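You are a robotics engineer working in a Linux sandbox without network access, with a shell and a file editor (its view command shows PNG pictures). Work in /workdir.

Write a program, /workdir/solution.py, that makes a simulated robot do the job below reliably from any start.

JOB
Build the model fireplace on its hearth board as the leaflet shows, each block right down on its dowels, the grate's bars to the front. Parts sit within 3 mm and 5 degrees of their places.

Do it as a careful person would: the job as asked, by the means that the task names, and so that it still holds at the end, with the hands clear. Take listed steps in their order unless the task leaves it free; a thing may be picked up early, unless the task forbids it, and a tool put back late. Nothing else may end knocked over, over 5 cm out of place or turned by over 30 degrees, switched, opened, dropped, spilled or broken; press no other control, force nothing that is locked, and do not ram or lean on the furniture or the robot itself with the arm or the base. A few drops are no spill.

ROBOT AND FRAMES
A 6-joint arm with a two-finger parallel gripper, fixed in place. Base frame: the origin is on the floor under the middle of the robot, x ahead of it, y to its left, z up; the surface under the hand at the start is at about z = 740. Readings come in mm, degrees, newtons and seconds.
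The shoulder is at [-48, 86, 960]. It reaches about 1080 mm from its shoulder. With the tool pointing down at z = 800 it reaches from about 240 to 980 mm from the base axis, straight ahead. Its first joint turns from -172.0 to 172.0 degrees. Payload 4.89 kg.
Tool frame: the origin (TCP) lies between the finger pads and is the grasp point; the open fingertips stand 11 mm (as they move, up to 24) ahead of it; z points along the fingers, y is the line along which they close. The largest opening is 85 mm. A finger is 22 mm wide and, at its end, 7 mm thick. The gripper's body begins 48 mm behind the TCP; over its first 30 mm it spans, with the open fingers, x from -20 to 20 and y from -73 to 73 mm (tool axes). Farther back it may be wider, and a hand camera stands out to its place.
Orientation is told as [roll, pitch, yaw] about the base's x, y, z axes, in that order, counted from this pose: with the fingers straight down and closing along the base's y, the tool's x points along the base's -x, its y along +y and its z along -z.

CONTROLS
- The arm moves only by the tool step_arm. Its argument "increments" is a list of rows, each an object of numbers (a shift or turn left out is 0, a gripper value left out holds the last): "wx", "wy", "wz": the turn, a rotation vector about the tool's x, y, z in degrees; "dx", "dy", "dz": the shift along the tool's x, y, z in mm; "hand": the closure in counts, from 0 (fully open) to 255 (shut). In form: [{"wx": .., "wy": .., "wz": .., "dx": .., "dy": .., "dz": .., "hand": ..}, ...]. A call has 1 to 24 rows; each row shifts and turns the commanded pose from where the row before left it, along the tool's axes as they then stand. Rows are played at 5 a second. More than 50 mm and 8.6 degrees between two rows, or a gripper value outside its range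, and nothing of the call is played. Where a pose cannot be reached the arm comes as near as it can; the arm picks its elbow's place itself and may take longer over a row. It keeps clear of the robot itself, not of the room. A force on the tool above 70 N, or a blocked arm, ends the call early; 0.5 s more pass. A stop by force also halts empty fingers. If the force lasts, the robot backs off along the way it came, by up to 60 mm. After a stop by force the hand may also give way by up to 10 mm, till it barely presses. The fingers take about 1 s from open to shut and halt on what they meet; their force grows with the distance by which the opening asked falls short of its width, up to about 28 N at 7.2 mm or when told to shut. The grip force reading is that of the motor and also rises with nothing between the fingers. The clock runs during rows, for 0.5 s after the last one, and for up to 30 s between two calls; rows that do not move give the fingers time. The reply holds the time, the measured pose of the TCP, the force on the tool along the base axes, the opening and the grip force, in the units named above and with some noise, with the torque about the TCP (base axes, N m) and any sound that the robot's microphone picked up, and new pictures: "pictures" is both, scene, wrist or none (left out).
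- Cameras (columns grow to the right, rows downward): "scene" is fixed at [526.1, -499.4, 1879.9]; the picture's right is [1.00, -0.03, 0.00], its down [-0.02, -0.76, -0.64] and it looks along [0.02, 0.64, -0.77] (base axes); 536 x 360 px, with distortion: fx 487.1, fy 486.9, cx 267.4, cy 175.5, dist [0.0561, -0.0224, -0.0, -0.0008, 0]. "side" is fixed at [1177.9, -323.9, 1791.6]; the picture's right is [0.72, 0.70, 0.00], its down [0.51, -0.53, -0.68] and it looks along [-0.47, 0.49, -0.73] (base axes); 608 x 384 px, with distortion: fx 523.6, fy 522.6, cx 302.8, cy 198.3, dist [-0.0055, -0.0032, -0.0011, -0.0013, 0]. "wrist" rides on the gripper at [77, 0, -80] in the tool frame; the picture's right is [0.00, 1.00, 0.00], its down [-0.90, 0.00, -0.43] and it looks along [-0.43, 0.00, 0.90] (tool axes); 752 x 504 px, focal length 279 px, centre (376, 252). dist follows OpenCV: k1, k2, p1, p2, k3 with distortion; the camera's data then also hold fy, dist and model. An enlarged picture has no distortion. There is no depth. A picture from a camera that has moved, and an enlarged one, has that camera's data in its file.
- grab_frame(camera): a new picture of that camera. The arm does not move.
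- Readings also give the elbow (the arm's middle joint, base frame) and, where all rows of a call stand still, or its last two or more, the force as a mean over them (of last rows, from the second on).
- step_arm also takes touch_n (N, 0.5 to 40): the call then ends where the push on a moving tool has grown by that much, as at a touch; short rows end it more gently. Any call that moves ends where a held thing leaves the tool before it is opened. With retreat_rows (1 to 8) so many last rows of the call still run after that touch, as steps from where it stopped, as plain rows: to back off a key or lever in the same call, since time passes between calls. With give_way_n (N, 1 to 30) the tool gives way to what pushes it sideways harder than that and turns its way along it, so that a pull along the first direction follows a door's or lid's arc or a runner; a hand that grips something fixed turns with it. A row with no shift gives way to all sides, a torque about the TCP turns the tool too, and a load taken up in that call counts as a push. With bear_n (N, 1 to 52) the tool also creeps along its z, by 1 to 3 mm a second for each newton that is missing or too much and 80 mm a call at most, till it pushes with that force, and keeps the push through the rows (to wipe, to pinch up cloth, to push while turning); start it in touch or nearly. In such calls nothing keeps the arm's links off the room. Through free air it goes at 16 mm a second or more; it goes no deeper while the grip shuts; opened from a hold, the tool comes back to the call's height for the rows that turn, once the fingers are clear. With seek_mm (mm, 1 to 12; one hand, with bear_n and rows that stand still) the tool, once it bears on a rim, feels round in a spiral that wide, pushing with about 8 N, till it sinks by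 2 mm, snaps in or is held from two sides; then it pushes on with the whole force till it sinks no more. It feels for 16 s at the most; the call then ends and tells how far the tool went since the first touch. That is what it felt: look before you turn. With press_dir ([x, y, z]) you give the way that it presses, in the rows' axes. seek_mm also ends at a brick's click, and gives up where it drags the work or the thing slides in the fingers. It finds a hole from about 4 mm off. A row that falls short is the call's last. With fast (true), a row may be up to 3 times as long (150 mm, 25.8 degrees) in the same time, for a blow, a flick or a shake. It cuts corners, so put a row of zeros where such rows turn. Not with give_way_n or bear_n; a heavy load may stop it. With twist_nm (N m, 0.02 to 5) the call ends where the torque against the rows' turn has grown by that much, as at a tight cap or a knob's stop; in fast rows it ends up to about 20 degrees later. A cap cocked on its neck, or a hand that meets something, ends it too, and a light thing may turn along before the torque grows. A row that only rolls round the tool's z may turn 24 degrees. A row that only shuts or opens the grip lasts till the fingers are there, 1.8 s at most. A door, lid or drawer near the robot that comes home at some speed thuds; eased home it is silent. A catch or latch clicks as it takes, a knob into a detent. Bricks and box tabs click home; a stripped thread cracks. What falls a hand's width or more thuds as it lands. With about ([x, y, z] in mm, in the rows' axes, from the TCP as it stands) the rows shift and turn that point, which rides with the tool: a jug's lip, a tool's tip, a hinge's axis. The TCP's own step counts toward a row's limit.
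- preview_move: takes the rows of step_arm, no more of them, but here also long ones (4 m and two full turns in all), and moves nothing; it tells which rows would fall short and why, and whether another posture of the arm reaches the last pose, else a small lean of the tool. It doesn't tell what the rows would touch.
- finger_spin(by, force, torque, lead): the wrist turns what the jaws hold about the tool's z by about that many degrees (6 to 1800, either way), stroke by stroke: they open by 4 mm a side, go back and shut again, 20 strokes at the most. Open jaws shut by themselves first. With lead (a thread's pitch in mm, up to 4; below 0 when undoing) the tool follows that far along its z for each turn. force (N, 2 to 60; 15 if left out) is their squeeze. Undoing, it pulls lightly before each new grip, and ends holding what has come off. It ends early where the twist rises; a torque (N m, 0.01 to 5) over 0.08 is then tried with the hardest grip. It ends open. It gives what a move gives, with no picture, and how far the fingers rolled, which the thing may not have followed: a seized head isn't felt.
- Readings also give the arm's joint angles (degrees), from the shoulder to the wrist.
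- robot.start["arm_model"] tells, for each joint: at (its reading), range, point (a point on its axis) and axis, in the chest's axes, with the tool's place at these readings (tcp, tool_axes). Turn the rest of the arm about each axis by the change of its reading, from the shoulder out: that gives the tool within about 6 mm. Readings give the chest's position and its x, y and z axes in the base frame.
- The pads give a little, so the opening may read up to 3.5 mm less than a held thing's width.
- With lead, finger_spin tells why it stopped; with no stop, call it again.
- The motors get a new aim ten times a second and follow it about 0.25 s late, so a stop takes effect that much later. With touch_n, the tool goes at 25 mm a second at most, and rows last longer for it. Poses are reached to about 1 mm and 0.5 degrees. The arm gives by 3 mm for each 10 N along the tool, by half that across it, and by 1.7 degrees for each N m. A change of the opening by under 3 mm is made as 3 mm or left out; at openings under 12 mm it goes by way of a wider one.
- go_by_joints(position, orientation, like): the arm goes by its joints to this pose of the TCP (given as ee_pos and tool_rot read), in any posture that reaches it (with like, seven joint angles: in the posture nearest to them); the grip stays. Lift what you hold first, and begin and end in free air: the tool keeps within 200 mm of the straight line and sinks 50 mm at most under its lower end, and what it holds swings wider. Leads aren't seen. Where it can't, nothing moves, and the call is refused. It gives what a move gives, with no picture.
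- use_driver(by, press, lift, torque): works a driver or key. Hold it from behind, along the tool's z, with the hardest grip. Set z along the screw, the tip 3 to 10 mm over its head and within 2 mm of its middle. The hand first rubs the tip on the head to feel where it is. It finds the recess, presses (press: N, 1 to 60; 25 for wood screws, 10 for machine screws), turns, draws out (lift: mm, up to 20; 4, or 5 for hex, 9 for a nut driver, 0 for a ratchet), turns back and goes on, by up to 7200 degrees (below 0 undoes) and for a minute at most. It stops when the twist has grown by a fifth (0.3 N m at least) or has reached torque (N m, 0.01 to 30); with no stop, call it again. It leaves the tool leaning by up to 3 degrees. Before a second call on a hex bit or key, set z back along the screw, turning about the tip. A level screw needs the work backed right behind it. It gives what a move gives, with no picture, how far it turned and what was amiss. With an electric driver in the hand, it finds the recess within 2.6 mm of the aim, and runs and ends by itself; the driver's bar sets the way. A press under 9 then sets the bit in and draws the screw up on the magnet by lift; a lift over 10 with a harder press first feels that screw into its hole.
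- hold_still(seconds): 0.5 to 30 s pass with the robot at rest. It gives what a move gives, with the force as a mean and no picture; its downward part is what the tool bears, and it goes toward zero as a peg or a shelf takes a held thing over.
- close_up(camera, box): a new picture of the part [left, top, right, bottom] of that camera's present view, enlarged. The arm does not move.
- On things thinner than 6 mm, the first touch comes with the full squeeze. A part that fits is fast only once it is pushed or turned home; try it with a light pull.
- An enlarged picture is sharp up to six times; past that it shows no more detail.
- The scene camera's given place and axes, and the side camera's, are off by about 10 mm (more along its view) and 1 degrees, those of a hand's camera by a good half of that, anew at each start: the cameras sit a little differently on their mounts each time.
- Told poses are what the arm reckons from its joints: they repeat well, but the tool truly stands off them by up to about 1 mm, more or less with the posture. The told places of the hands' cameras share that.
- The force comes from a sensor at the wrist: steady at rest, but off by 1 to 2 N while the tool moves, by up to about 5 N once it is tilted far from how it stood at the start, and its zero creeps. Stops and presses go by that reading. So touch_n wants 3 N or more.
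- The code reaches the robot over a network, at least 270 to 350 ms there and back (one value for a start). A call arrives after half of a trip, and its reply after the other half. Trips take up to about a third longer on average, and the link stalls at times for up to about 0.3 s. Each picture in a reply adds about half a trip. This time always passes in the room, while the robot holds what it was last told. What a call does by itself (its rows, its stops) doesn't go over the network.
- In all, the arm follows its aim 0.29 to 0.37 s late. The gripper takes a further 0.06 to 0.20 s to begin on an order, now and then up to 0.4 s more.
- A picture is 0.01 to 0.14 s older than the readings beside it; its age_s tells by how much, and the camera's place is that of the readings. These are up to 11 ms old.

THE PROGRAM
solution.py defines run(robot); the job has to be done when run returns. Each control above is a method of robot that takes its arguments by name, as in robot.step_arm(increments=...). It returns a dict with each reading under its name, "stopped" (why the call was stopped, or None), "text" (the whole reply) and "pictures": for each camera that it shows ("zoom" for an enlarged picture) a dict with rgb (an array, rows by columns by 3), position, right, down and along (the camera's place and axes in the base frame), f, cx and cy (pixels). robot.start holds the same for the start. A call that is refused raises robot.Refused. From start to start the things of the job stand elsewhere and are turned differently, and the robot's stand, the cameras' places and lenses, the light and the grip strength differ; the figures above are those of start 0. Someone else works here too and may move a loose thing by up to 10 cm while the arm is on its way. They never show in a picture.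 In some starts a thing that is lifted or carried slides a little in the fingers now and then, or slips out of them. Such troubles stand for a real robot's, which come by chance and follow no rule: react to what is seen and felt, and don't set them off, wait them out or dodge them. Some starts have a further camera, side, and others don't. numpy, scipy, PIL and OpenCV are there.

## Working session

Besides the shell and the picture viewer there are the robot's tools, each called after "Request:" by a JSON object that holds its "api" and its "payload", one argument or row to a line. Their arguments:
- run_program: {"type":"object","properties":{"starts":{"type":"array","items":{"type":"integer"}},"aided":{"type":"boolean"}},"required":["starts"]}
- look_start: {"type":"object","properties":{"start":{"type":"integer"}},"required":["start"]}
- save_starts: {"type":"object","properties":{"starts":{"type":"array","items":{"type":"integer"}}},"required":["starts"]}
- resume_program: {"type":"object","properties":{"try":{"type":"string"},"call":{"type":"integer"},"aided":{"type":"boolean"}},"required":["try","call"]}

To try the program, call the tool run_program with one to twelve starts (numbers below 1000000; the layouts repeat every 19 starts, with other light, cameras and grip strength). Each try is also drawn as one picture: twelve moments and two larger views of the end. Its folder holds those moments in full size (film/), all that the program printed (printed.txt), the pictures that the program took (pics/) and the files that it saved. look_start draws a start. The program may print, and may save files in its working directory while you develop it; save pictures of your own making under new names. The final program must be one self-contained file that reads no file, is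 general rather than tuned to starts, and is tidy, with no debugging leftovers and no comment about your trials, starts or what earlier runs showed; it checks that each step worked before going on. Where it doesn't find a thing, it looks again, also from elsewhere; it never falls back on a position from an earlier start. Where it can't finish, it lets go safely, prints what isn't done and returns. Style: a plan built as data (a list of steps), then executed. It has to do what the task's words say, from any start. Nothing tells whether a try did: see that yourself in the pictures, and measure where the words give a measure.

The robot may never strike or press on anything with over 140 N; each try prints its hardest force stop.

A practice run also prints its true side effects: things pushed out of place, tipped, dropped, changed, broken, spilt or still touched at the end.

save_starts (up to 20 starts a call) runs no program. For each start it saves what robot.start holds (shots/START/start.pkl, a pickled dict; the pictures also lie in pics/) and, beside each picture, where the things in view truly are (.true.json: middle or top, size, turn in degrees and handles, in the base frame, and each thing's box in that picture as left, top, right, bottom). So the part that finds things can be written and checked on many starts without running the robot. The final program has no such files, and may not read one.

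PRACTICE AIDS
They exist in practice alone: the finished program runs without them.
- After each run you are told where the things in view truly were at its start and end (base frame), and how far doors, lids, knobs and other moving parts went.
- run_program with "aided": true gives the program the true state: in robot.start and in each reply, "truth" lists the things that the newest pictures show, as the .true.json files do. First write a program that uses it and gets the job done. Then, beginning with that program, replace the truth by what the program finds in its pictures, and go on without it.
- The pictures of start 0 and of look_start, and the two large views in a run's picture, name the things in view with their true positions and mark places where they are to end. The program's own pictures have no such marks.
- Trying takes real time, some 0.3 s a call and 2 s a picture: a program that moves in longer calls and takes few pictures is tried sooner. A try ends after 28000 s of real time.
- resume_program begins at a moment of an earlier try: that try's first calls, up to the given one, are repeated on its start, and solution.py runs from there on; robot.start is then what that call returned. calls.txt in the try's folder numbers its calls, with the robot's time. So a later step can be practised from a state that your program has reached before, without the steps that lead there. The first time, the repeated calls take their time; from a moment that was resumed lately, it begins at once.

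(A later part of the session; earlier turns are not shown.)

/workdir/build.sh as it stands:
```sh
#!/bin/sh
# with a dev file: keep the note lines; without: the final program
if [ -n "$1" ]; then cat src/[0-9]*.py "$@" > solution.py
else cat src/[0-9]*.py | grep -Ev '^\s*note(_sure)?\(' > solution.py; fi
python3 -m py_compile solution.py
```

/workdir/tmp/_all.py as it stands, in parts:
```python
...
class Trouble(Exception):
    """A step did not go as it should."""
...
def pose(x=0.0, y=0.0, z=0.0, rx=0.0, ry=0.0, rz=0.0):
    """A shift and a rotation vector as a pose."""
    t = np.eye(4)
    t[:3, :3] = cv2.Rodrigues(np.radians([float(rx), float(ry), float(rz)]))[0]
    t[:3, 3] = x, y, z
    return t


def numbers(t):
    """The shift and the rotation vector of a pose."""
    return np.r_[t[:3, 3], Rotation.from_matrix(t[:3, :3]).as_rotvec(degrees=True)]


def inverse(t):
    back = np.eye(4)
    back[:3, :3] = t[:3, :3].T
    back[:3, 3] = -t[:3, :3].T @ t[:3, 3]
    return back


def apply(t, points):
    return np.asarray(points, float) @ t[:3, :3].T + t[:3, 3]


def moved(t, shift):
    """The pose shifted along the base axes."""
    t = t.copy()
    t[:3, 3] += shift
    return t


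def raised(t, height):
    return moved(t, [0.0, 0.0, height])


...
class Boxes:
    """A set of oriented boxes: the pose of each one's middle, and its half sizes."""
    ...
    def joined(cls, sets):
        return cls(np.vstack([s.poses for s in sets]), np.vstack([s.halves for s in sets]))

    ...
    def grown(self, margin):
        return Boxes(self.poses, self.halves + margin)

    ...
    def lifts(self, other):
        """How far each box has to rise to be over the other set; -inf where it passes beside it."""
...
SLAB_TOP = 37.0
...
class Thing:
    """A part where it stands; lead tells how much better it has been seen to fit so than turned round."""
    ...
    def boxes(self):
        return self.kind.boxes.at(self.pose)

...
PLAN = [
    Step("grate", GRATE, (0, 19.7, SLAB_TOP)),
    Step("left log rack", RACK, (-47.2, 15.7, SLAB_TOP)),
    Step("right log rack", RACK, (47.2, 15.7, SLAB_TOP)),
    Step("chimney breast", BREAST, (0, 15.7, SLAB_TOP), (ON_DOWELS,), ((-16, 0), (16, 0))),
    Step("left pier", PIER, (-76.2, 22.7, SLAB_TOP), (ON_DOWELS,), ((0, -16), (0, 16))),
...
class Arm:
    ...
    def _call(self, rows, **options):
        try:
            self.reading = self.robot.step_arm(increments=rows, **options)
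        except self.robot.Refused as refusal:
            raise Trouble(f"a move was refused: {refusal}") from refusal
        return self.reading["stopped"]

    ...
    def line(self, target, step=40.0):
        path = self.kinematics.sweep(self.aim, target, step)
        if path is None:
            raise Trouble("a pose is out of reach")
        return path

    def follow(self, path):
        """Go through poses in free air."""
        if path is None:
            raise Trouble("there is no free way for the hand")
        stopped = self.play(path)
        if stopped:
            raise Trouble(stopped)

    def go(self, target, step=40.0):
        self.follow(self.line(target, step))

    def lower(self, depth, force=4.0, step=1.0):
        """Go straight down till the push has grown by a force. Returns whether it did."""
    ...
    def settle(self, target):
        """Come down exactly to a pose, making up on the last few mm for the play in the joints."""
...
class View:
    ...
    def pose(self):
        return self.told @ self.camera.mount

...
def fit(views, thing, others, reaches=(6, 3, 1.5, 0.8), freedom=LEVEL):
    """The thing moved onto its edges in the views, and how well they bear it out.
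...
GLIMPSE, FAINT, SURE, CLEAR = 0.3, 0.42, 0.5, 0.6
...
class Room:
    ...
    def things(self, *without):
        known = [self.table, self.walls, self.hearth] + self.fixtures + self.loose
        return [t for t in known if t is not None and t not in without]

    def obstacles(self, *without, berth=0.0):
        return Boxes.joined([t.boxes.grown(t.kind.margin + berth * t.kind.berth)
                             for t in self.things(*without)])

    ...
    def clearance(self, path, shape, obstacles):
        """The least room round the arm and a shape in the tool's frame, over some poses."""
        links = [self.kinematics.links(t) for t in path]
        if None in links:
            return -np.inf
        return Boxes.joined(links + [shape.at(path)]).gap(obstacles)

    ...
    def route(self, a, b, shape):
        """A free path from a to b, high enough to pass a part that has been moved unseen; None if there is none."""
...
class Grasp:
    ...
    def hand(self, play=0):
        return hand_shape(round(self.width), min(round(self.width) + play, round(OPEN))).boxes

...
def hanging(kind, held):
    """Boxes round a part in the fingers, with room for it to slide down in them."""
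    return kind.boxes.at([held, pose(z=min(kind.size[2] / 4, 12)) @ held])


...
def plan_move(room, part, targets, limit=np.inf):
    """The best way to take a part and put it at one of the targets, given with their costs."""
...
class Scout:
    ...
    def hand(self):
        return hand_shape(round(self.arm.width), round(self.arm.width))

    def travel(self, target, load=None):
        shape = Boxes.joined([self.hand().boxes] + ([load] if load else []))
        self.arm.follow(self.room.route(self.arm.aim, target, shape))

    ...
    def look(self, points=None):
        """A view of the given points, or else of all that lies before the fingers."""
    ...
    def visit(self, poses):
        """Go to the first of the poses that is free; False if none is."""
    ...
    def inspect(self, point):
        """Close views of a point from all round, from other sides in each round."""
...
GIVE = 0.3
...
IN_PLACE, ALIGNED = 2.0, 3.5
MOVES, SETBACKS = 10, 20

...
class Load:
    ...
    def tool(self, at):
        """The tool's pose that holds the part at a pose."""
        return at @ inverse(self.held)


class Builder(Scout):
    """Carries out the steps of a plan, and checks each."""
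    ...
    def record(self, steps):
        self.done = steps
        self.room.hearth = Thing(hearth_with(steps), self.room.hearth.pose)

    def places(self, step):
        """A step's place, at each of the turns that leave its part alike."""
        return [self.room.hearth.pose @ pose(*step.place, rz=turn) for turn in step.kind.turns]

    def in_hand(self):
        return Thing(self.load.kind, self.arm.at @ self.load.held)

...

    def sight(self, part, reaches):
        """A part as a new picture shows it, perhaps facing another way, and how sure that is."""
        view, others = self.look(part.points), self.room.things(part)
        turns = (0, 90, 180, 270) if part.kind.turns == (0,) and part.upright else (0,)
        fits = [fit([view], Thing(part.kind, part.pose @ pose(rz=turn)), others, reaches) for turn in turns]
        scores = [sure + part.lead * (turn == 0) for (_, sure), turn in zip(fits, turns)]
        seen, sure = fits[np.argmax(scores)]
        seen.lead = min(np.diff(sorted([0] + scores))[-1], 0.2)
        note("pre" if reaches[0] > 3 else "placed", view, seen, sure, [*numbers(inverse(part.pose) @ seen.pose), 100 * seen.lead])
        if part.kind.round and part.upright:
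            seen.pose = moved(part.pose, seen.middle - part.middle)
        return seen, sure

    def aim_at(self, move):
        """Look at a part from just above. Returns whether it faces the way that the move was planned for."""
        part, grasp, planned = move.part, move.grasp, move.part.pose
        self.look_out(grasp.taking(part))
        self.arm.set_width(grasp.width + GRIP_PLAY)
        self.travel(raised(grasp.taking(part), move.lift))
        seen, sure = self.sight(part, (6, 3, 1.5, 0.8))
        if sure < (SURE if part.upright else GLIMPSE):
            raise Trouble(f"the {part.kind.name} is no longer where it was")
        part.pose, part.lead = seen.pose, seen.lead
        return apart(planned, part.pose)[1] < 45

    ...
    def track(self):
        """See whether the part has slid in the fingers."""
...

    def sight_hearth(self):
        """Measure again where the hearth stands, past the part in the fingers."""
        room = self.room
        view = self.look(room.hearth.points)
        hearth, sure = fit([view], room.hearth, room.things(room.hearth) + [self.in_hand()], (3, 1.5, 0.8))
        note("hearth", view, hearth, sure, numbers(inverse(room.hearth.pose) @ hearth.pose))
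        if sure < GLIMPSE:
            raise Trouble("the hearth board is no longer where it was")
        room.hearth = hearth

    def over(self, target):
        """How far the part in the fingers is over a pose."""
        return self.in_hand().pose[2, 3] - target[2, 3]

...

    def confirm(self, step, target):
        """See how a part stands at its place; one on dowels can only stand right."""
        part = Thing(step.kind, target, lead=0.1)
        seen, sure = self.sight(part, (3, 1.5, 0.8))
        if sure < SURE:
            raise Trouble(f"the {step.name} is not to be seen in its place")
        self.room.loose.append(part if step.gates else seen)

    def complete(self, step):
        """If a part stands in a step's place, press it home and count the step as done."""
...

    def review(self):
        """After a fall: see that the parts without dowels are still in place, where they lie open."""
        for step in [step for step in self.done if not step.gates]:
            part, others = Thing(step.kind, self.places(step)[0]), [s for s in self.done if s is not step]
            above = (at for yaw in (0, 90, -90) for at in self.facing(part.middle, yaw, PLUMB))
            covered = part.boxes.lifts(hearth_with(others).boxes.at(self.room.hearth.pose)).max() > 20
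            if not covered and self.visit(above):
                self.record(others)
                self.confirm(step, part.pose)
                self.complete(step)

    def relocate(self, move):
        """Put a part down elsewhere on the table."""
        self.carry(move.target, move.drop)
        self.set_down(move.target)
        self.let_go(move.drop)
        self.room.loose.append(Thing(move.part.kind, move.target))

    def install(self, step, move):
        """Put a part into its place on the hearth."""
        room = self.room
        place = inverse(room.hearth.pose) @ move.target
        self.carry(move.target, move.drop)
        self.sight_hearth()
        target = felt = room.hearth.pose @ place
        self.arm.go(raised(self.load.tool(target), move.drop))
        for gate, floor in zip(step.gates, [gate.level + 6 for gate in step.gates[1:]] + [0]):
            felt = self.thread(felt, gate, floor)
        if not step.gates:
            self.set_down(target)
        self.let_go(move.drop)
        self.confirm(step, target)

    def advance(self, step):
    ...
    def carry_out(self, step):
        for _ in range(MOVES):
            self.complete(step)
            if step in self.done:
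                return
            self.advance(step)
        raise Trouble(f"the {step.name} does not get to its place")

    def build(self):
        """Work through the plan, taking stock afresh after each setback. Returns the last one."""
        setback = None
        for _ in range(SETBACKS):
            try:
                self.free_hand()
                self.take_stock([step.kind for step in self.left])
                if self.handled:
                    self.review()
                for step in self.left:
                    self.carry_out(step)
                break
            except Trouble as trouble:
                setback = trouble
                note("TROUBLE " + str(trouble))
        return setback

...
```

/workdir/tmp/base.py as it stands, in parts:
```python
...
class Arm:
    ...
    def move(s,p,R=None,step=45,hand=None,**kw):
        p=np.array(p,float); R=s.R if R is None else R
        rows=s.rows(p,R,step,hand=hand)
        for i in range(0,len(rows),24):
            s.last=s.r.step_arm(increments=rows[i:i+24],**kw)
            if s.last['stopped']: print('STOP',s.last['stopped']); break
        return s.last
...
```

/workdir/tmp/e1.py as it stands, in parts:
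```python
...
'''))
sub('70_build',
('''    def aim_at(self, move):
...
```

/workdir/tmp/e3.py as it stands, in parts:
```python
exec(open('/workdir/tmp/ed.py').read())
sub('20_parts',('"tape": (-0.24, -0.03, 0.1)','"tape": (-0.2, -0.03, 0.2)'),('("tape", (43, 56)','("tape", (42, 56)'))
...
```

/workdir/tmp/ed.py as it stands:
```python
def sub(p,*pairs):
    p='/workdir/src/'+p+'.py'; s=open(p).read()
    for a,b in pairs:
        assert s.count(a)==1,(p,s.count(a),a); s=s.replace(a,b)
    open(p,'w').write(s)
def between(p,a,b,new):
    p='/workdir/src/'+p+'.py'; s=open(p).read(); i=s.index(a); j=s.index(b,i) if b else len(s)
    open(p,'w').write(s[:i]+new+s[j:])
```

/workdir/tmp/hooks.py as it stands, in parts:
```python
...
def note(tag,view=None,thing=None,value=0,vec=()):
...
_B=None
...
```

View /workdir/tmp/o.png

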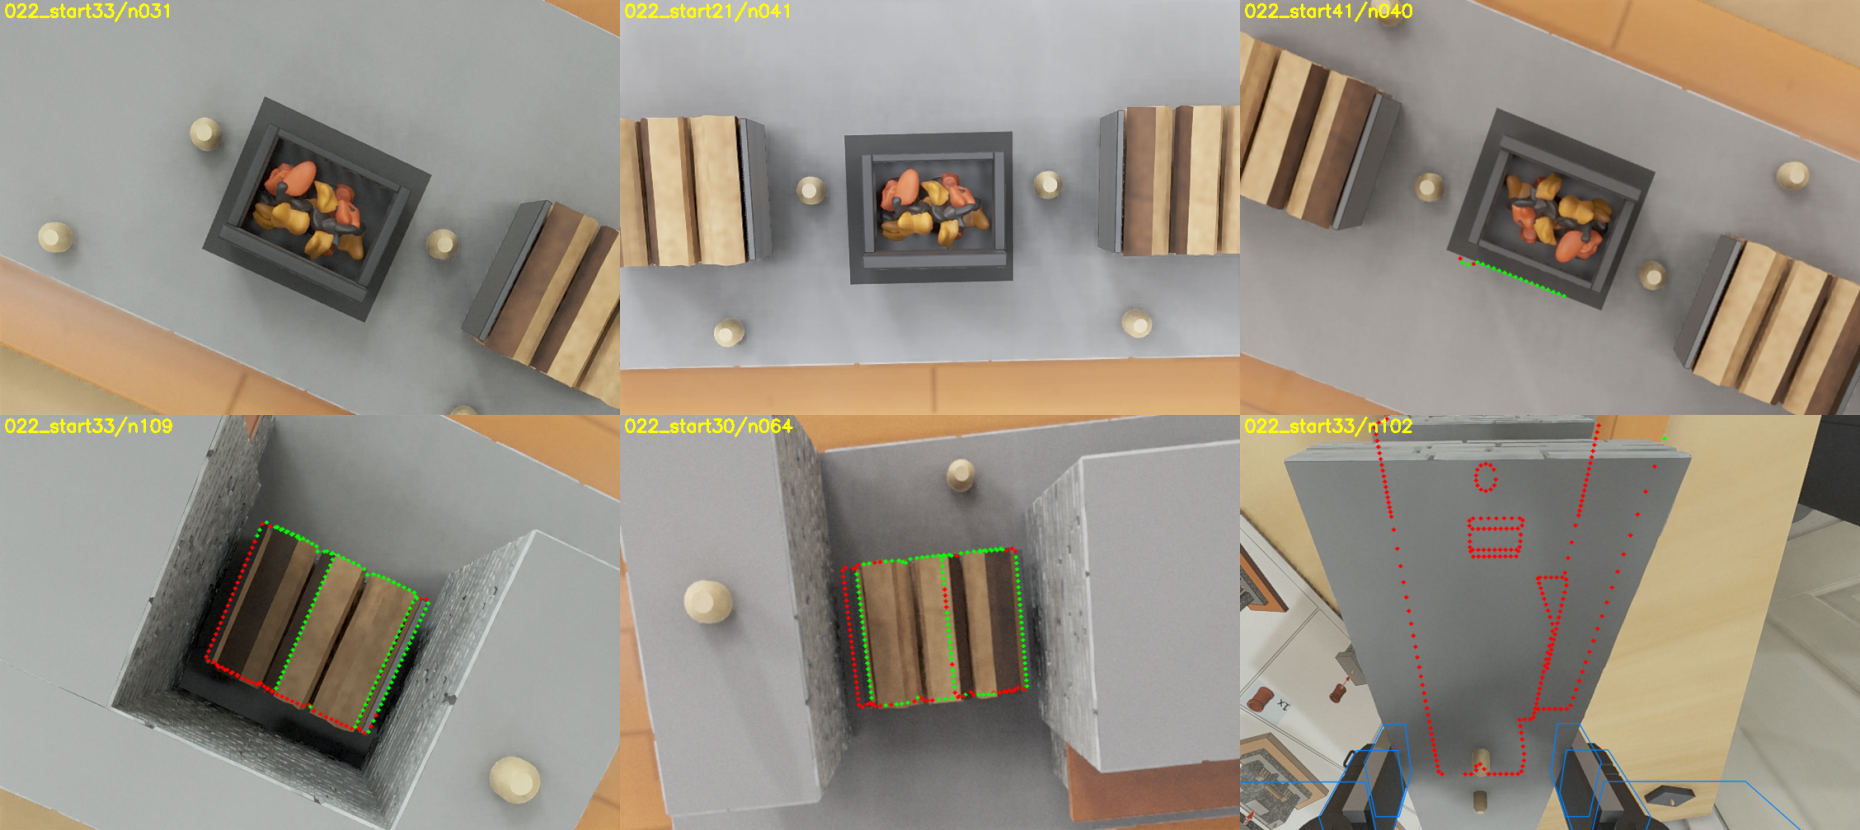

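```bash
cd /workdir && cat > tmp/e4.py <<'EOF'
exec(open('/workdir/tmp/ed.py').read())
sub('70_build',
('''    def sight(self, part, reaches):
        """A part as a new picture shows it, perhaps facing another way, and how sure that is."""
        view, others = self.look(part.points), self.room.things(part)
''','''    def sight(self, views, part):
        """A part as some views show it, perhaps facing another way, and how sure that is."""
        others = self.room.things(part)
'''),
('''fits = [fit([view], Thing(part.kind, part.pose @ pose(rz=turn)), others, reaches) for turn in turns]''',
 '''fits = [fit(views, Thing(part.kind, part.pose @ pose(rz=turn)), others) for turn in turns]'''),
('''note("pre" if reaches[0] > 3 else "placed", view, seen,''','''note("pre" if part in self.room.loose else "placed", views, seen,'''),
('''self.sight(part, (6, 3, 1.5, 0.8))''','''self.sight([self.look(part.points)], part)'''),
('''        """See how a part stands at its place; one on dowels can only stand right."""
        part = Thing(step.kind, target, lead=0.1)
        seen, sure = self.sight(part, (3, 1.5, 0.8))
        if sure < SURE:
''','''        """See how a part stands at its place; one on dowels can only stand right."""
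        seen, sure = self.sight(views, part)
        if sure < FAINT:
'''),
('def confirm(self, step, target):','def confirm(self, step, part, views):'),
('''        self.confirm(step, target)
''','''        part = Thing(step.kind, target, lead=0.1)
        self.confirm(step, part, [self.look(part.points)])
'''),
('MOVES, SETBACKS = 10, 20','MOVES, SETBACKS = 10, 30'),
('''                if self.handled:
                    self.review()
''','''                self.review()
'''),
('''        self.sight_hearth()
''','''        self.sight_hearth(move)
'''))
between('70_build','    def review(self):','    def relocate(self','''    def review(self):
        """After a mishap at the hearth: see that the parts without dowels are in place, if they can be got at."""
        room, hearth = self.room, self.room.hearth
        if not self.handled or self.handled.boxes.grown(40).lifts(hearth.boxes).max() == -np.inf:
            return
        for step in [step for step in self.done if not step.gates]:
            done, part = self.done, Thing(step.kind, self.places(step)[0], lead=0.1)
            views = plan_move(room.without(step, done), part, [(0.0, part.pose)]) and self.inspect(part.middle)
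            if views:
                self.record([other for other in done if other is not step])
                self.confirm(step, part, views)
                self.complete(step)

''')
between('70_build','    def sight_hearth(self','    def over(self','''    def sight_hearth(self, move):
        """Measure again where the hearth stands, past the part in the fingers; from aside if that hides it."""
        room, load = self.room, self.load
        for aside in (0, 40, 80):
            if aside:
                at = moved(raised(load.tool(move.target), move.drop), -aside * room.table.pose[:3, 1])
                self.travel(at, hanging(load.kind, load.held))
            view = self.look(room.hearth.points)
            hearth, sure = fit([view], room.hearth, room.things(room.hearth) + [self.in_hand()], (3, 1.5, 0.8))
            note("hearth", view, hearth, sure, numbers(inverse(room.hearth.pose) @ hearth.pose))
            if sure > GLIMPSE:
                room.hearth = hearth
                return
        raise Trouble("the hearth board is no longer where it was")

''')
EOF
echo; grep -h "hearth " runs/02[12]_*/log.txt | awk '$4<0.5' | cut -c1-140
```

```text
117 c423 hearth     0.49 [0.6, -0.6, 0.0, 0.0, 0.0, -0.1] true-est(tool) [-0.6, 0.2, 0.2] yaw 0 tilt 0
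 74 c230 hearth     0.47 [-0.1, -0.2, 0.0, 0.0, 0.0, -0.0] true-est(tool) [0.4, 0.4, -0.0] yaw 0 tilt 0
102 c348 hearth     0.00 [0.0, 0.0, 0.0, 0.0, 0.0, 0.0] true-est(tool) [0.2, -0.6, 0.0] yaw 0 tilt 0
```

```bash
cd /workdir && python3 - <<'EOF'
s=open('tmp/e4.py').read()
a=s.index("between('70_build','    def review(self):'"); b=s.index("between('70_build','    def sight_hearth(self'")
s=s[:a]+'''between('70_build','    def review(self):','    def relocate(self',\'\'\'    def review(self):
        """After a mishap at the hearth: see that the parts without dowels are in place, if they can be got at."""
        room, views = self.room, []
        if not self.handled or self.handled.boxes.grown(40).lifts(room.hearth.boxes).max() == -np.inf:
            return
        for step in [step for step in self.done if not step.gates]:
            done, part = self.done, Thing(step.kind, self.places(step)[0], lead=0.1)
            self.record([other for other in done if other is not step])
            if plan_move(room, part, [(0.0, part.pose)]):
                views = views or self.inspect(raised(room.hearth.pose, SLAB_TOP)[:3, 3])
                self.confirm(step, part, views)
                self.complete(step)
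            else:
                self.record(done)

\'\'\')
'''+s[b:]
s=s.replace('''            if aside:
                at = moved(raised(load.tool(move.target), move.drop), -aside * room.table.pose[:3, 1])
                self.travel(at, hanging(load.kind, load.held))
''','''            at = moved(raised(load.tool(move.target), move.drop), -aside * room.table.pose[:3, 1])
            if aside and self.visit([at]):
                self.track()
''')
s+='''
sub('70_build',
("""        seen, sure = self.sight(views, part)
        if sure < FAINT:""","""        self.handled = part
        seen, sure = self.sight(views, part)
        if sure < FAINT:"""),
("""        self.arm.go(raised(self.load.tool(target), move.drop))
""","""        self.travel(raised(self.load.tool(target), move.drop))
"""),
("""    def choose(self, step):""",\'\'\'    def shape(self):
        """The hand, with the part that it holds."""
        return Boxes.joined([super().shape()] + ([hanging(self.load.kind, self.load.held)] if self.load else []))

    def choose(self, step):\'\'\'),
("""(0 if floor else 2 + GIVE * force)""","""(0 if floor else 3 + GIVE * force)"""),
("""            if self.over(target) < gate.level - 3:
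""","""            if self.over(target) < -3:
                raise Trouble(f"there is nothing under the {self.load.kind.name}")
            if self.over(target) < gate.level - 3:
"""))
sub('60_scout',
("""    def travel(self, target, load=None):
        shape = Boxes.joined([self.hand().boxes] + ([load] if load else []))
        self.arm.follow(self.room.route(self.arm.aim, target, shape))
""","""    def shape(self):
        return self.hand().boxes

    def travel(self, target):
        self.arm.follow(self.room.route(self.arm.aim, target, self.shape()))
"""),
("""room, hand = self.room, self.hand().boxes
        for at in poses:
            path = room.clearance([at], hand, room.obstacles(berth=1)) > 0 and room.route(self.arm.aim, at, hand)
""","""room, shape = self.room, self.shape()
        for at in poses:
            path = room.clearance([at], shape, room.obstacles(berth=1)) > 0 and room.route(self.arm.aim, at, shape)
"""),
("[t for t in room.loose + room.fixtures if t.upright]","[t for t in room.loose + room.fixtures + [self.handled] if t and t.upright]"))
'''
open('tmp/e4.py','w').write(s)
EOF
python3 tmp/e4.py && python3 tmp/mkres.py runs/022_start19/n062_placed.pkl && cat > tmp/h_panel.py <<'EOF'
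class _Stop(BaseException): pass
def _build(self):
    self.record(self.done+[PLAN[5]]); self.fresh=True
    self.carry_out(PLAN[6])
Builder.build=_build
def _thread(self,target,gate,floor):
    arm=self.arm; H=self.room.hearth.pose
    def rd(tag):
        r=arm.reading; print(tag,'over %.2f'%self.over(target),'lat %.2f'%((self.in_hand().pose[:3,3]-target[:3,3])@H[:3,0]),'F',np.round(np.array(r['force'])@H[:3,:3],2),'T',np.round(np.array(r['torque'])@H[:3,:3],3),file=_log,flush=True)
    def tr():
        self.track(); t=[t for t in _B.truth if 'panel' in t['name']][0]
        print('    true',np.round(apply(inverse(H),t['centre']),2),t['tilt'],[np.round(apply(inverse(H),t['centre']),2) for t in _B.truth if 'pier' in t['name']],file=_log,flush=True)
    print('grip',numbers(inverse(self.in_hand().pose)@arm.at).round(1),arm.reading['grip_force'],file=_log)
    for mode,x in [('touch',-2),('touch',2),('step',-2),('step',2),('touch',-1),('touch',1),('touch',-.5),('touch',0),('touch',.25),('touch',.5),('touch',.75)]:
        tried=moved(target,H[:3,:2]@[x,1.6]); print('--',mode,x,file=_log)
        arm.settle(self.load.tool(raised(tried,gate.level+1.5))); rd('before')
        if mode=='touch':
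            hit=arm.lower(4.5,3,0.25); rd('hit' if hit else 'free')
            arm.reading=self.robot.hold_still(seconds=0.5); rd('still')
        else:
            for k in range(6):
                arm.go(raised(arm.aim,-0.5)); rd('step')
                if abs(arm.reading['force'][2])>2.5: break
        arm.go(raised(arm.aim,gate.level+5-self.over(target)),5); tr()
    raise _Stop
Builder.thread=_thread
_run0=_run
def _run(robot):
    try: _run0(robot)
    except _Stop: pass
EOF
./build.sh tmp/hooks.py tmp/res.py tmp/h_panel.py; grep -n " c201 \| c200 " runs/022_start19/log.txt | cut -c1-120
```

```text
63: 63 c201 press      20.00 [0.3, 0.1] 
64: 64 c201 == wall panel 1.00 [180.0, -0.0, 0.0, -48.0, -0.0, 75.7, 164.0, 113.5, 0.0, 0.0, 10.0] 
```

Request:
{"api": "resume_program", "payload": {
  "try": "022_start19",
  "call": 201,
  "aided": true
}}

```text
start 19: the program ran to its end; ended at 580 s after 115 calls; force stops 0; side effects: fp wall is still touched; picture: runs/023_start19/film.png
truly, at the start (base frame, mm): hearth board middle [591.0, 389.0, 762.0], turned -44.0 degrees; log rack middle [330.0, 663.0, 751.0], turned 171.0 degrees; brick pier middle [273.0, 636.0, 782.0], turned 40.0 degrees; log rack middle [420.0, 360.0, 751.0], turned -128.0 degrees; brick pier middle [862.0, 94.0, 782.0], turned 170.0 degrees; fire grate middle [247.0, 515.0, 750.0], turned -63.0 degrees; chimney breast middle [763.0, 281.0, 779.0], turned 107.0 degrees; brick wall panel middle [440.0, 720.0, 779.0], turned -37.0 degrees; brick lintel middle [921.0, 257.0, 751.0], turned 1.0 degrees; wide chimney block middle [371.0, 580.0, 771.0], turned 170.0 degrees; slim chimney block middle [739.0, 173.0, 772.0], turned -69.0 degrees; chimney coping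 middle [465.0, 534.0, 749.0], turned -44.0 degrees; chimney pot middle [539.0, 199.0, 751.0], turned 52.0 degrees; leaflet middle [682.0, 543.0, 885.0], turned -47.0 degrees
truly, at the end (base frame, mm): hearth board middle [591.0, 389.0, 762.0], turned -44.0 degrees; log rack middle [635.0, 367.0, 788.0], turned -44.0 degrees; brick pier middle [661.0, 352.0, 819.0], turned -44.0 degrees; log rack middle [567.0, 433.0, 788.0], turned -44.0 degrees; brick pier middle [552.0, 458.0, 819.0], turned 136.0 degrees; fire grate middle [605.0, 403.0, 787.0], turned -44.0 degrees; chimney breast middle [597.0, 395.0, 816.0], turned -44.0 degrees; brick wall panel middle [621.0, 419.0, 898.0], turned -44.0 degrees; brick lintel middle [921.0, 257.0, 751.0], turned 1.0 degrees; wide chimney block middle [371.0, 580.0, 771.0], turned 170.0 degrees; slim chimney block middle [739.0, 173.0, 772.0], turned -69.0 degrees; chimney coping middle [465.0, 534.0, 749.0], turned -44.0 degrees; chimney pot middle [539.0, 199.0, 751.0], turned 52.0 degrees; leaflet middle [682.0, 543.0, 885.0], turned -47.0 degrees
truly, parts that move: door lever turns from 0 (shut) to 40 (open) degrees: -0 at the start, -0 to -0 on the way, -0 at the end
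calls 114 t 578.9 real 154
```

```bash
cd /workdir; cut -c1-190 runs/023_start19/log.txt | sed 's/array//g'
```

```text
  1 c1 == wall panel 1.00 [180.0, -0.0, 0.0, -48.0, -0.0, 75.7, 164.0, 113.5, 0.0, 0.0, 10.0] 
  2 c4 lookout    0.00 [] 
  3 c7 pre        0.83 [0.2, -0.3, 0.0, 0.0, 0.0, 0.0, 20.0] true-est(tool) [-0.7, -0.8, -0.4] yaw -0 tilt 0
  4 c11 grip       -0.10 [-0.1, 0.8, -0.8, -0.1, 0.3, -0.1] 
  5 c12 gripped    0.00 [] true-est(tool) [-0.6, 0.0, -0.3] yaw -0 tilt 0
  6 c15 held       0.82 [0.0, 0.0, 0.0, 0.0, 0.0, 0.0] true-est(tool) [-0.5, -0.4, 0.0] yaw 0 tilt 0
  7 c16 hearth     0.60 [0.4, -0.5, 0.0, 0.0, 0.0, 0.1] true-est(tool) [0.2, -1.2, -0.2] yaw 0 tilt 0
grip [-47.9  -0.   75.  180.    0.   -0.5] 22.2
-- touch -2
before over 78.40 lat -1.59 F [-0.56  0.15 -0.7 ] T [-0.022 -0.049  0.01 ]
hit over 77.70 lat -1.52 F [-0.42  0.15  0.3 ] T [-0.057 -0.042  0.   ]
still over 77.70 lat -1.45 F [-0.21  0.07  0.2 ] T [-0.05  -0.006  0.01 ]
  8 c25 held       0.85 [0.0, 0.0, 0.0, 0.0, 0.0, 0.0] true-est(tool) [-0.3, 0.3, 0.1] yaw 0 tilt 0
    true [ -2.07  43.71 158.18] 0 [([75.47, 24.3 , 79.18]), ([-75.88,  23.47,  79.18])]
-- touch 2
before over 78.69 lat 2.63 F [-0.21  0.21 -0.3 ] T [-0.043 -0.014 -0.02 ]
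hit over 76.92 lat 2.60 F [-0.06  0.5   0.2 ] T [-0.071 -0.027  0.02 ]
still over 77.59 lat 2.08 F [-0.49  0.5   1.6 ] T [-0.039 -0.304  0.   ]
  9 c33 held       0.86 [0.0, 0.0, 0.0, 0.0, 0.0, 0.0] true-est(tool) [0.1, -0.9, -0.7] yaw -0 tilt 0
    true [  1.48  44.37 157.18] 0 [([76.16, 23.58, 79.18]), ([-75.88,  23.47,  79.18])]
-- step -2
before over 78.97 lat -1.90 F [-0.35  0.08 -0.3 ] T [-0.028 -0.014  0.   ]
step over 78.60 lat -2.09 F [-0.14  0.   -0.3 ] T [-0.021  0.007  0.   ]
step over 77.80 lat -1.81 F [ 0.21  0.21 -0.3 ] T [-0.035  0.05   0.   ]
step over 77.80 lat -1.81 F [ 0.21  0.21 -0.3 ] T [-0.07   0.057  0.   ]
step over 77.80 lat -1.81 F [ 0.56 -0.15  2.2 ] T [-0.062  0.093  0.01 ]
step over 77.80 lat -1.67 F [ 0.71 -0.01  2.6 ] T [-0.027  0.099  0.   ]
 10 c44 held       0.86 [0.0, 0.0, 0.0, 0.0, 0.0, 0.0] true-est(tool) [0.1, 0.1, -0.4] yaw 0 tilt 0
    true [ -2.07  43.71 157.18] 0 [([76.16, 23.58, 79.18]), ([-75.88,  23.47,  79.18])]
-- step 2
before over 78.60 lat 2.43 F [-0.62  1.21 -0.6 ] T [-0.192 -0.061 -0.02 ]
step over 78.70 lat 2.36 F [-0.69  1.28 -0.7 ] T [-0.206 -0.075 -0.02 ]
step over 78.40 lat 2.36 F [-0.69  1.14 -0.9 ] T [-0.178 -0.075 -0.02 ]
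step over 77.80 lat 2.22 F [-0.34  1.21 -0.8 ] T [-0.198 -0.026 -0.02 ]
step over 77.65 lat 2.47 F [-1.05  0.79  1.  ] T [-0.152 -0.26  -0.01 ]
step over 77.65 lat 2.47 F [-1.05  0.93  1.3 ] T [-0.159 -0.267 -0.01 ]
step over 77.52 lat 2.59 F [-0.98  1.    2.1 ] T [-0.16  -0.309 -0.01 ]
 11 c56 held       0.85 [0.0, 0.0, 0.0, 0.0, 0.0, 0.0] true-est(tool) [-0.5, 0.3, 0.1] yaw 0 tilt 0
    true [  1.46  42.95 156.18] 0 [([76.16, 23.58, 79.18]), ([-75.88,  23.47,  79.18])]
-- touch -1
before over 79.90 lat -0.67 F [ 0.22  0.49 -0.8 ] T [-0.063  0.036  0.   ]
hit over 77.62 lat -1.08 F [-0.07  0.35  0.5 ] T [-0.035  0.008  0.01 ]
still over 77.62 lat -1.00 F [-0.28  0.    0.1 ] T [-0.028  0.     0.01 ]
 12 c64 held       0.86 [0.0, 0.0, 0.0, 0.0, 0.0, 0.0] true-est(tool) [-0.6, -0.4, 0.1] yaw -0 tilt 0
    true [ -1.35  44.41 158.18] 0 [([76.16, 23.58, 79.18]), ([-75.88,  23.47,  79.18])]
-- touch 1
before over 78.80 lat 1.24 F [ 0.28  0.14 -0.5 ] T [-0.035  0.064  0.01 ]
hit over 77.22 lat 1.76 F [-0.21  0.5   0.3 ] T [-0.085 -0.041  0.01 ]
still over 77.59 lat 1.52 F [-0.49  0.5   1.8 ] T [-0.054 -0.303  0.01 ]
 13 c72 held       0.85 [0.0, 0.0, 0.0, 0.0, 0.0, 0.0] true-est(tool) [-0.0, -0.4, -0.4] yaw 0 tilt 0
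    true [  1.48  44.37 157.18] 0 [([76.16, 23.58, 79.18]), ([-75.88,  23.47,  79.18])]
-- touch -0.5
before over 78.50 lat -0.67 F [-0.21  0.5  -0.4 ] T [-0.078 -0.006 -0.01 ]
hit over 77.92 lat -0.80 F [0.01 0.42 0.3 ] T [-0.035  0.022 -0.02 ]
still over 78.00 lat -0.67 F [-0.06  0.5   0.  ] T [-0.07   0.029  0.   ]
 14 c80 held       0.86 [0.0, 0.0, 0.0, 0.0, 0.0, 0.0] true-est(tool) [0.2, 0.1, -0.5] yaw 0 tilt 0
    true [ -0.65  43.69 158.18] 0 [([76.16, 23.58, 79.18]), ([-75.88,  23.47,  79.18])]
-- touch 0
before over 79.54 lat -1.07 F [ 0.07  0.21 -0.7 ] T [-0.049  0.022  0.01 ]
hit over 77.54 lat -1.14 F [0.57 0.56 0.4 ] T [-0.084  0.1   -0.01 ]
still over 77.54 lat -1.14 F [0.36 0.35 0.  ] T [-0.084  0.086 -0.02 ]
 15 c88 held       0.86 [0.0, 0.0, 0.0, 0.0, 0.0, 0.0] true-est(tool) [-0.1, -0.2, -0.1] yaw 0 tilt 0
    true [ -1.35  44.41 158.18] 0 [([76.16, 23.58, 79.18]), ([-75.88,  23.47,  79.18])]
-- touch 0.25
before over 79.45 lat 0.79 F [-0.13  0.71 -0.9 ] T [-0.099 -0.013  0.   ]
free over 77.24 lat 0.78 F [ 0.    0.28 -0.6 ] T [-0.05  -0.063  0.01 ]
still over 77.25 lat 0.72 F [ 0.    0.28 -0.9 ] T [-0.05  -0.035  0.   ]
 16 c97 held       0.84 [0.0, 0.0, 0.0, 0.0, 0.0, 0.0] true-est(tool) [-0.3, 0.4, -0.5] yaw 0 tilt 0
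    true [6.0000e-02 4.4390e+01 1.5818e+02] 0 [([76.16, 23.58, 79.18]), ([-75.88,  23.47,  79.18])]
-- touch 0.5
before over 78.27 lat 0.37 F [-0.35  0.22 -0.8 ] T [-0.05  -0.049  0.   ]
free over 74.77 lat 0.30 F [ 0.08  0.64 -0.3 ] T [-0.098  0.044  0.02 ]
still over 74.77 lat 0.30 F [ 0.36  0.49 -0.8 ] T [-0.07   0.072  0.01 ]
 17 c105 held       0.84 [0.0, 0.0, 0.0, 0.0, 0.0, 0.0] true-est(tool) [-0.4, 0.4, -0.4] yaw 0 tilt 0
    true [6.0000e-02 4.4390e+01 1.5818e+02] 0 [([76.16, 23.58, 79.18]), ([-75.88,  23.47,  79.18])]
-- touch 0.75
before over 79.23 lat 0.76 F [-0.21  0.21 -0.4 ] T [-0.05  -0.006  0.01 ]
free over 78.33 lat 0.48 F [ 0.36  0.63 -1.3 ] T [-0.098  0.072 -0.01 ]
still over 78.62 lat 0.61 F [ 0.36  0.63 -1.3 ] T [-0.098  0.072  0.01 ]
 18 c114 held       0.84 [0.0, 0.0, 0.0, 0.0, 0.0, 0.0] true-est(tool) [0.1, 0.3, -0.3] yaw 0 tilt 0
    true [  0.76  43.67 158.18] 0 [([76.16, 23.58, 79.18]), ([-75.88,  23.47,  79.18])]
```

```bash
cd /workdir && cat > tmp/h_fine.py <<'EOF'
class _Stop(BaseException): pass
def _build(self):
    self.record(self.done+[PLAN[5]]); self.fresh=True
    self.carry_out(PLAN[6])
Builder.build=_build
def _thread(self,target,gate,floor):
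    arm=self.arm; H=self.room.hearth.pose.copy(); base=self.load.tool(raised(target,gate.level+15)); H[:3,3]=base[:3,3]
    def rd(tag):
        a=inverse(H)@arm.aim; b=inverse(H)@arm.at; R=lambda t:numbers(t@inverse(inverse(H)@base))[3:]
        print(tag,'aim',a[:3,3].round(2),'at',b[:3,3].round(2),'rot',(R(b)-R(a)).round(2),file=_log,flush=True)
    def go(x,y,z,n=1,**o):
        t=moved(base,H[:3,:3]@[x,y,z]); path=[moved(arm.aim,(t[:3,3]-arm.aim[:3,3])*(k+1)/n) for k in range(n)]; path[-1]=t
        steps=[numbers(inverse(a)@b) for a,b in zip([arm.aim]+path,path)]
        arm._call([dict(zip(("dx","dy","dz","wx","wy","wz"),map(float,s))) for s in steps],**o); arm.aim=t
    go(0,0,0,4); rd('start')
    for x in list(np.arange(.5,3.1,.5))+list(np.arange(2.5,-3.1,-.5))+list(np.arange(-2.5,.1,.5)): go(x,0,0); rd('x')
    for y in list(np.arange(.5,2.1,.5))+list(np.arange(1.5,-2.1,-.5))+list(np.arange(-1.5,.1,.5)): go(0,y,0); rd('y')
    for z in list(np.arange(-.5,-3.1,-.5))+list(np.arange(-2.5,.1,.5)): go(0,0,z); rd('z')
    for k in range(2): arm.reading=self.robot.hold_still(seconds=1); rd('hold')
    for x in (0,.5,1,-1,-.5,0):
        go(x,0,8,2); go(x,0,-4,3); rd('drop'); go(x,0,-8,16,touch_n=3); rd(' slow')
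    for x in (0,.5,1,-1,-.5,0):
        go(x-4,-4,8,2); go(x,0,2,2); go(x,0,-4,3); rd('side'); go(x,0,-8,16,touch_n=3); rd(' slow')
    raise _Stop
Builder.thread=_thread
_run0=_run
def _run(robot):
    try: _run0(robot)
    except _Stop: pass
EOF
./build.sh tmp/hooks.py tmp/res.py tmp/h_fine.py
```

```text
(no output)
```

Request:
{"api": "resume_program", "payload": {
  "try": "022_start19",
  "call": 201,
  "aided": true
}}

```text
start 19: the program ran to its end; ended at 600 s after 115 calls; force stops 0; side effects: fp wall is still touched; picture: runs/024_start19/film.png
truly, at the start (base frame, mm): hearth board middle [591.0, 389.0, 762.0], turned -44.0 degrees; log rack middle [330.0, 663.0, 751.0], turned 171.0 degrees; brick pier middle [273.0, 636.0, 782.0], turned 40.0 degrees; log rack middle [420.0, 360.0, 751.0], turned -128.0 degrees; brick pier middle [862.0, 94.0, 782.0], turned 170.0 degrees; fire grate middle [247.0, 515.0, 750.0], turned -63.0 degrees; chimney breast middle [763.0, 281.0, 779.0], turned 107.0 degrees; brick wall panel middle [440.0, 720.0, 779.0], turned -37.0 degrees; brick lintel middle [921.0, 257.0, 751.0], turned 1.0 degrees; wide chimney block middle [371.0, 580.0, 771.0], turned 170.0 degrees; slim chimney block middle [739.0, 173.0, 772.0], turned -69.0 degrees; chimney coping middle [465.0, 534.0, 749.0], turned -44.0 degrees; chimney pot middle [539.0, 199.0, 751.0], turned 52.0 degrees; leaflet middle [682.0, 543.0, 885.0], turned -47.0 degrees
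truly, at the end (base frame, mm): hearth board middle [591.0, 389.0, 762.0], turned -44.0 degrees; log rack middle [635.0, 367.0, 788.0], turned -44.0 degrees; brick pier middle [661.0, 353.0, 819.0], turned -44.0 degrees; log rack middle [567.0, 433.0, 788.0], turned -44.0 degrees; brick pier middle [552.0, 458.0, 819.0], turned 136.0 degrees; chimney breast middle [597.0, 395.0, 816.0], turned -44.0 degrees; brick wall panel middle [619.0, 418.0, 910.0], turned -44.0 degrees; brick lintel middle [921.0, 257.0, 751.0], turned 1.0 degrees; wide chimney block middle [371.0, 580.0, 771.0], turned 170.0 degrees; slim chimney block middle [739.0, 173.0, 772.0], turned -69.0 degrees; chimney coping middle [465.0, 534.0, 749.0], turned -44.0 degrees; chimney pot middle [539.0, 199.0, 751.0], turned 52.0 degrees; leaflet middle [682.0, 543.0, 885.0], turned -47.0 degrees
calls 114 t 599.7 real 129
```

```bash
cd /workdir && tail -n +8 runs/024_start19/log.txt | cut -c1-120
```

```text
start aim [0. 0. 0.] at [-0.18 -0.56 -0.6 ] rot [-0.2 -0.1 -0.1]
x aim [0.5 0.  0. ] at [-0.25 -0.63 -0.4 ] rot [-0.2 -0.1 -0.1]
x aim [1. 0. 0.] at [ 1.17 -0.22 -0.7 ] rot [-0.2 -0.1 -0.1]
x aim [1.5 0.  0. ] at [ 1.17 -0.22 -0.6 ] rot [-0.2 -0.1 -0.1]
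x aim [2. 0. 0.] at [ 1.17 -0.22 -0.6 ] rot [-0.2 -0.1 -0.1]
x aim [2.5 0.  0. ] at [ 2.15 -0.94 -0.1 ] rot [-0.2 -0.1 -0.1]
x aim [3. 0. 0.] at [ 2.66 -0.03 -0.3 ] rot [-0.2 -0.1 -0.1]
x aim [2.5 0.  0. ] at [ 2.08 -0.73 -0.4 ] rot [-0.2 -0.1 -0.1]
x aim [2. 0. 0.] at [ 2.01 -0.8  -0.6 ] rot [-0.2 -0.1 -0.1]
x aim [1.5 0.  0. ] at [ 1.17 -0.22 -1.  ] rot [-0.2 -0.1 -0.1]
x aim [1. 0. 0.] at [ 1.24 -0.29 -0.9 ] rot [-0.2 -0.1 -0.1]
x aim [0.5 0.  0. ] at [ 0.04 -0.49 -0.4 ] rot [-0.2 -0.1 -0.1]
x aim [0. 0. 0.] at [ 0.25 -0.42 -0.7 ] rot [-0.2 -0.1 -0.1]
x aim [-0.5  0.   0. ] at [-1.17 -0.54 -0.7 ] rot [-0.2 -0.1 -0.1]
x aim [-1.  0.  0.] at [-1.1  -0.62 -0.8 ] rot [-0.2 -0.1 -0.1]
x aim [-1.5  0.   0. ] at [-1.1  -0.62 -0.8 ] rot [-0.2 -0.1 -0.1]
x aim [-2.  0.  0.] at [-2.09 -0.46  0.  ] rot [-0.2 -0.1 -0.1]
x aim [-2.5  0.   0. ] at [-2.59 -0.81 -0.2 ] rot [-0.2 -0.1 -0.1]
x aim [-3.  0.  0.] at [-3.36 -0.3  -0.5 ] rot [-0.2 -0.1 -0.1]
x aim [-2.5  0.   0. ] at [-2.51 -0.74 -0.8 ] rot [-0.2 -0.1 -0.1]
x aim [-2.  0.  0.] at [-2.66 -0.74 -0.9 ] rot [-0.2 -0.1 -0.1]
x aim [-1.5  0.   0. ] at [-1.24 -0.61 -0.2 ] rot [-0.2 -0.1 -0.1]
x aim [-1.  0.  0.] at [-1.52 -0.61 -0.4 ] rot [-0.2 -0.1 -0.1]
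x aim [-0.5  0.   0. ] at [-0.24 -0.2  -0.9 ] rot [-0.2 -0.1 -0.1]
x aim [0. 0. 0.] at [-0.6  -0.27 -0.9 ] rot [-0.2 -0.1 -0.1]
y aim [-0.   0.5  0. ] at [-0.6  -0.27 -0.9 ] rot [-0.2 -0.1 -0.1]
y aim [0. 1. 0.] at [-0.16  0.43 -0.5 ] rot [-0.2 -0.1 -0.1]
y aim [-0.   1.5  0. ] at [-0.24  0.36 -0.5 ] rot [-0.2 -0.1 -0.1]
y aim [0. 2. 0.] at [-0.14  1.99 -0.7 ] rot [-0.2 -0.1 -0.1]
y aim [-0.   1.5  0. ] at [-0.31  0.43 -0.7 ] rot [-0.2 -0.1 -0.1]
y aim [0. 1. 0.] at [-0.44  0.58 -0.2 ] rot [-0.2 -0.1 -0.1]
y aim [-0.   0.5  0. ] at [-0.44  0.58 -0.2 ] rot [-0.2 -0.1 -0.1]
y aim [0. 0. 0.] at [-0.04 -0.56 -0.5 ] rot [-0.2 -0.1 -0.1]
y aim [ 0.  -0.5  0. ] at [-0.11 -0.63 -0.6 ] rot [-0.2 -0.1 -0.1]
y aim [-0. -1.  0.] at [-0.54 -1.33 -0.7 ] rot [-0.2 -0.1 -0.1]
y aim [-0.  -1.5  0. ] at [-0.47 -1.4  -0.8 ] rot [-0.2 -0.1 -0.1]
y aim [-0. -2.  0.] at [-0.14 -2.75 -0.2 ] rot [-0.2 -0.1 -0.1]
y aim [-0.  -1.5  0. ] at [-0.14 -2.61 -0.6 ] rot [-0.2 -0.1 -0.1]
y aim [-0. -1.  0.] at [-0.4  -1.33 -1.1 ] rot [-0.2 -0.1 -0.1]
y aim [ 0.  -0.5  0. ] at [-0.4  -1.33 -1.  ] rot [-0.2 -0.1 -0.1]
y aim [0. 0. 0.] at [-0.4  -1.33 -1.  ] rot [-0.2 -0.1 -0.1]
z aim [ 0.   0.  -0.5] at [ 0.18 -0.49 -1.1 ] rot [-0.2 -0.1 -0.1]
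z aim [ 0.  0. -1.] at [ 0.11 -0.42 -1.  ] rot [-0.2 -0.1 -0.1]
z aim [ 0.   0.  -1.5] at [ 0.25 -0.42 -2.3 ] rot [-0.2 -0.1 -0.1]
z aim [ 0.  0. -2.] at [ 0.25 -0.42 -2.2 ] rot [-0.2 -0.1 -0.1]
z aim [ 0.   0.  -2.5] at [ 0.25 -0.42 -2.5 ] rot [-0.2 -0.1 -0.1]
z aim [ 0.  0. -3.] at [ 0.18 -0.35 -4.  ] rot [-0.2 -0.1 -0.1]
z aim [ 0.   0.  -2.5] at [ 0.18 -0.21 -3.2 ] rot [-0.2 -0.1 -0.1]
z aim [ 0.  0. -2.] at [ 0.18 -0.35 -2.6 ] rot [-0.2 -0.1 -0.1]
z aim [ 0.   0.  -1.5] at [ 0.18 -0.35 -2.7 ] rot [-0.2 -0.1 -0.1]
z aim [ 0.  0. -1.] at [ 0.32 -0.21 -1.6 ] rot [-0.2 -0.1 -0.1]
z aim [ 0.   0.  -0.5] at [ 0.18 -0.21 -1.  ] rot [-0.2 -0.1 -0.1]
z aim [0. 0. 0.] at [ 0.18 -0.21 -1.  ] rot [-0.2 -0.1 -0.1]
hold aim [0. 0. 0.] at [ 0.18 -0.21 -1.  ] rot [-0.2 -0.1 -0.1]
hold aim [0. 0. 0.] at [ 0.18 -0.21 -1.  ] rot [-0.2 -0.1 -0.1]
drop aim [ 0.  0. -4.] at [-0.25 -0.77 -4.5 ] rot [-0.2 -0.1 -0.1]
 slow aim [ 0.  0. -8.] at [-0.26 -1.05 -7.1 ] rot [-0.2 -0.1 -0.1]
drop aim [ 0.5  0.  -4. ] at [ 0.4   0.14 -3.1 ] rot [-0.2 -0.1 -0.1]
 slow aim [ 0.5  0.  -8. ] at [ 0.19  0.21 -7.1 ] rot [-0.2 -0.1 -0.1]
drop aim [ 1.  0. -4.] at [ 1.17 -0.36 -2.7 ] rot [-0.2 -0.1 -0.1]
 slow aim [ 1.  0. -8.] at [ 1.03 -0.5  -6.  ] rot [-0.2 -0.1 -0.1]
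drop aim [-1.  0. -4.] at [-0.6  -0.69 -2.3 ] rot [-0.2 -0.1 -0.1]
 slow aim [-1.  0. -8.] at [-0.46 -0.55 -4.6 ] rot [-0.2 -0.1 -0.1]
drop aim [-0.5  0.  -4. ] at [-0.53 -0.48 -1.4 ] rot [-0.2 -0.1 -0.1]
 slow aim [-0.5  0.  -8. ] at [-0.6  -0.55 -4.1 ] rot [-0.2 -0.1 -0.1]
drop aim [ 0.  0. -4.] at [ 0.31 -1.06 -0.9 ] rot [-0.2 -0.1 -0.1]
 slow aim [ 0.  0. -8.] at [ 0.38 -0.99 -3.2 ] rot [-0.2 -0.1 -0.1]
side aim [ 0.  0. -4.] at [-0.17 -0.28  0.8 ] rot [-0.2 -0.1 -0.1]
 slow aim [ 0.  0. -8.] at [-0.03 -0.28 -2.6 ] rot [-0.2 -0.1 -0.1]
side aim [ 0.5  0.  -4. ] at [ 0.67 -0.85  1.4 ] rot [-0.  -0.1 -0.1]
 slow aim [ 0.5  0.  -8. ] at [ 0.81 -0.57 -2.5 ] rot [-0.  -0.1 -0.1]
side aim [ 1.  0. -4.] at [ 1.31 -0.08  2.1 ] rot [-0.  -0.1 -0.1]
 slow aim [ 1.  0. -8.] at [ 1.31 -0.37 -1.5 ] rot [-0.  -0.1 -0.1]
side aim [-1.  0. -4.] at [-0.6  -0.27  2.7 ] rot [-0.  -0.1 -0.1]
 slow aim [-1.  0. -8.] at [-0.38 -0.2  -0.3 ] rot [-0.  -0.1 -0.1]
side aim [-0.5  0.  -4. ] at [ 0.17 -0.77  3.7 ] rot [-0.  -0.1 -0.1]
 slow aim [-0.5  0.  -8. ] at [ 0.04 -0.21  0.1 ] rot [-0.  -0.1 -0.1]
side aim [ 0.  0. -4.] at [ 0.46 -0.35  4.8 ] rot [-0.  -0.1 -0.1]
 slow aim [ 0.  0. -8.] at [ 0.6  -0.36  1.5 ] rot [-0.  -0.1 -0.1]
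```

```bash
cd /workdir; cat > tmp/h_fine.py <<'EOF'
class _Stop(BaseException): pass
def _build(self):
    self.record(self.done+[PLAN[5]]); self.fresh=True
    self.carry_out(PLAN[6])
Builder.build=_build
def _thread(self,target,gate,floor):
    arm=self.arm; H=self.room.hearth.pose.copy(); P=lambda *a:print(*a,file=_log,flush=True)
    for key,v in [('dz',-.04),('dz',-.14),('dz',-.16),('wz',.04),('wz',.14),('wz',-.16),('wz',-.014)]:
        b=arm.at; arm._call([{key:v}]*24); P(key,v,'expect',round(24*v,2),numbers(inverse(b)@arm.at).round(2))
    arm.aim=arm.at
    def play(path):
        rows=[]
        for t in path:
            s=numbers(inverse(arm.aim)@t).round(1); arm.aim=arm.aim@pose(*s); rows.append(dict(zip(("dx","dy","dz","wx","wy","wz"),map(float,s))))
        arm._call(rows,touch_n=8)
    point=self.load.held[:3,3]
    for mode in ('shift','tip'):
        for x,y in [(0,0),(.5,0),(-.5,0),(1,0),(-1,0),(0,1.3),(0,-1.3),(1.1,.7),(-1.1,.7)]:
            goal=self.load.tool(moved(raised(target,gate.level+12),H[:3,:2]@[x,y])); play(arm.line(raised(goal,4),5)); path=arm.line(goal,3); errs=[]
            for k in range(7):
                play(path); e=apply(goal,point)-apply(arm.at,point); errs.append(np.round(e@H[:3,:2],1).tolist())
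                if np.hypot(*e[:2])<0.3: break
                if mode=='shift': path=[moved(arm.aim,0.7*e*[1,1,0])]
                else:
                    w=apply(arm.aim,[0,0,-arm.kinematics.tool]); r=apply(arm.at,point)-w
                    path=[pose(*w,*np.degrees(np.cross(r,e*[1,1,0])/(r@r)))@pose(*-w)@arm.aim]
            play(arm.line(raised(arm.aim,-4),0.3)); e=apply(goal,point)-apply(arm.at,point)
            P(mode,errs,'-> down',np.round(e@H[:3,:3],1).tolist(),'rot',numbers(inverse(goal)@arm.at)[3:].round(1))
    raise _Stop
Builder.thread=_thread
_run0=_run
def _run(robot):
    try: _run0(robot)
    except _Stop: pass
EOF
./build.sh tmp/hooks.py tmp/res.py tmp/h_fine.py
```

```text
(no output)
```

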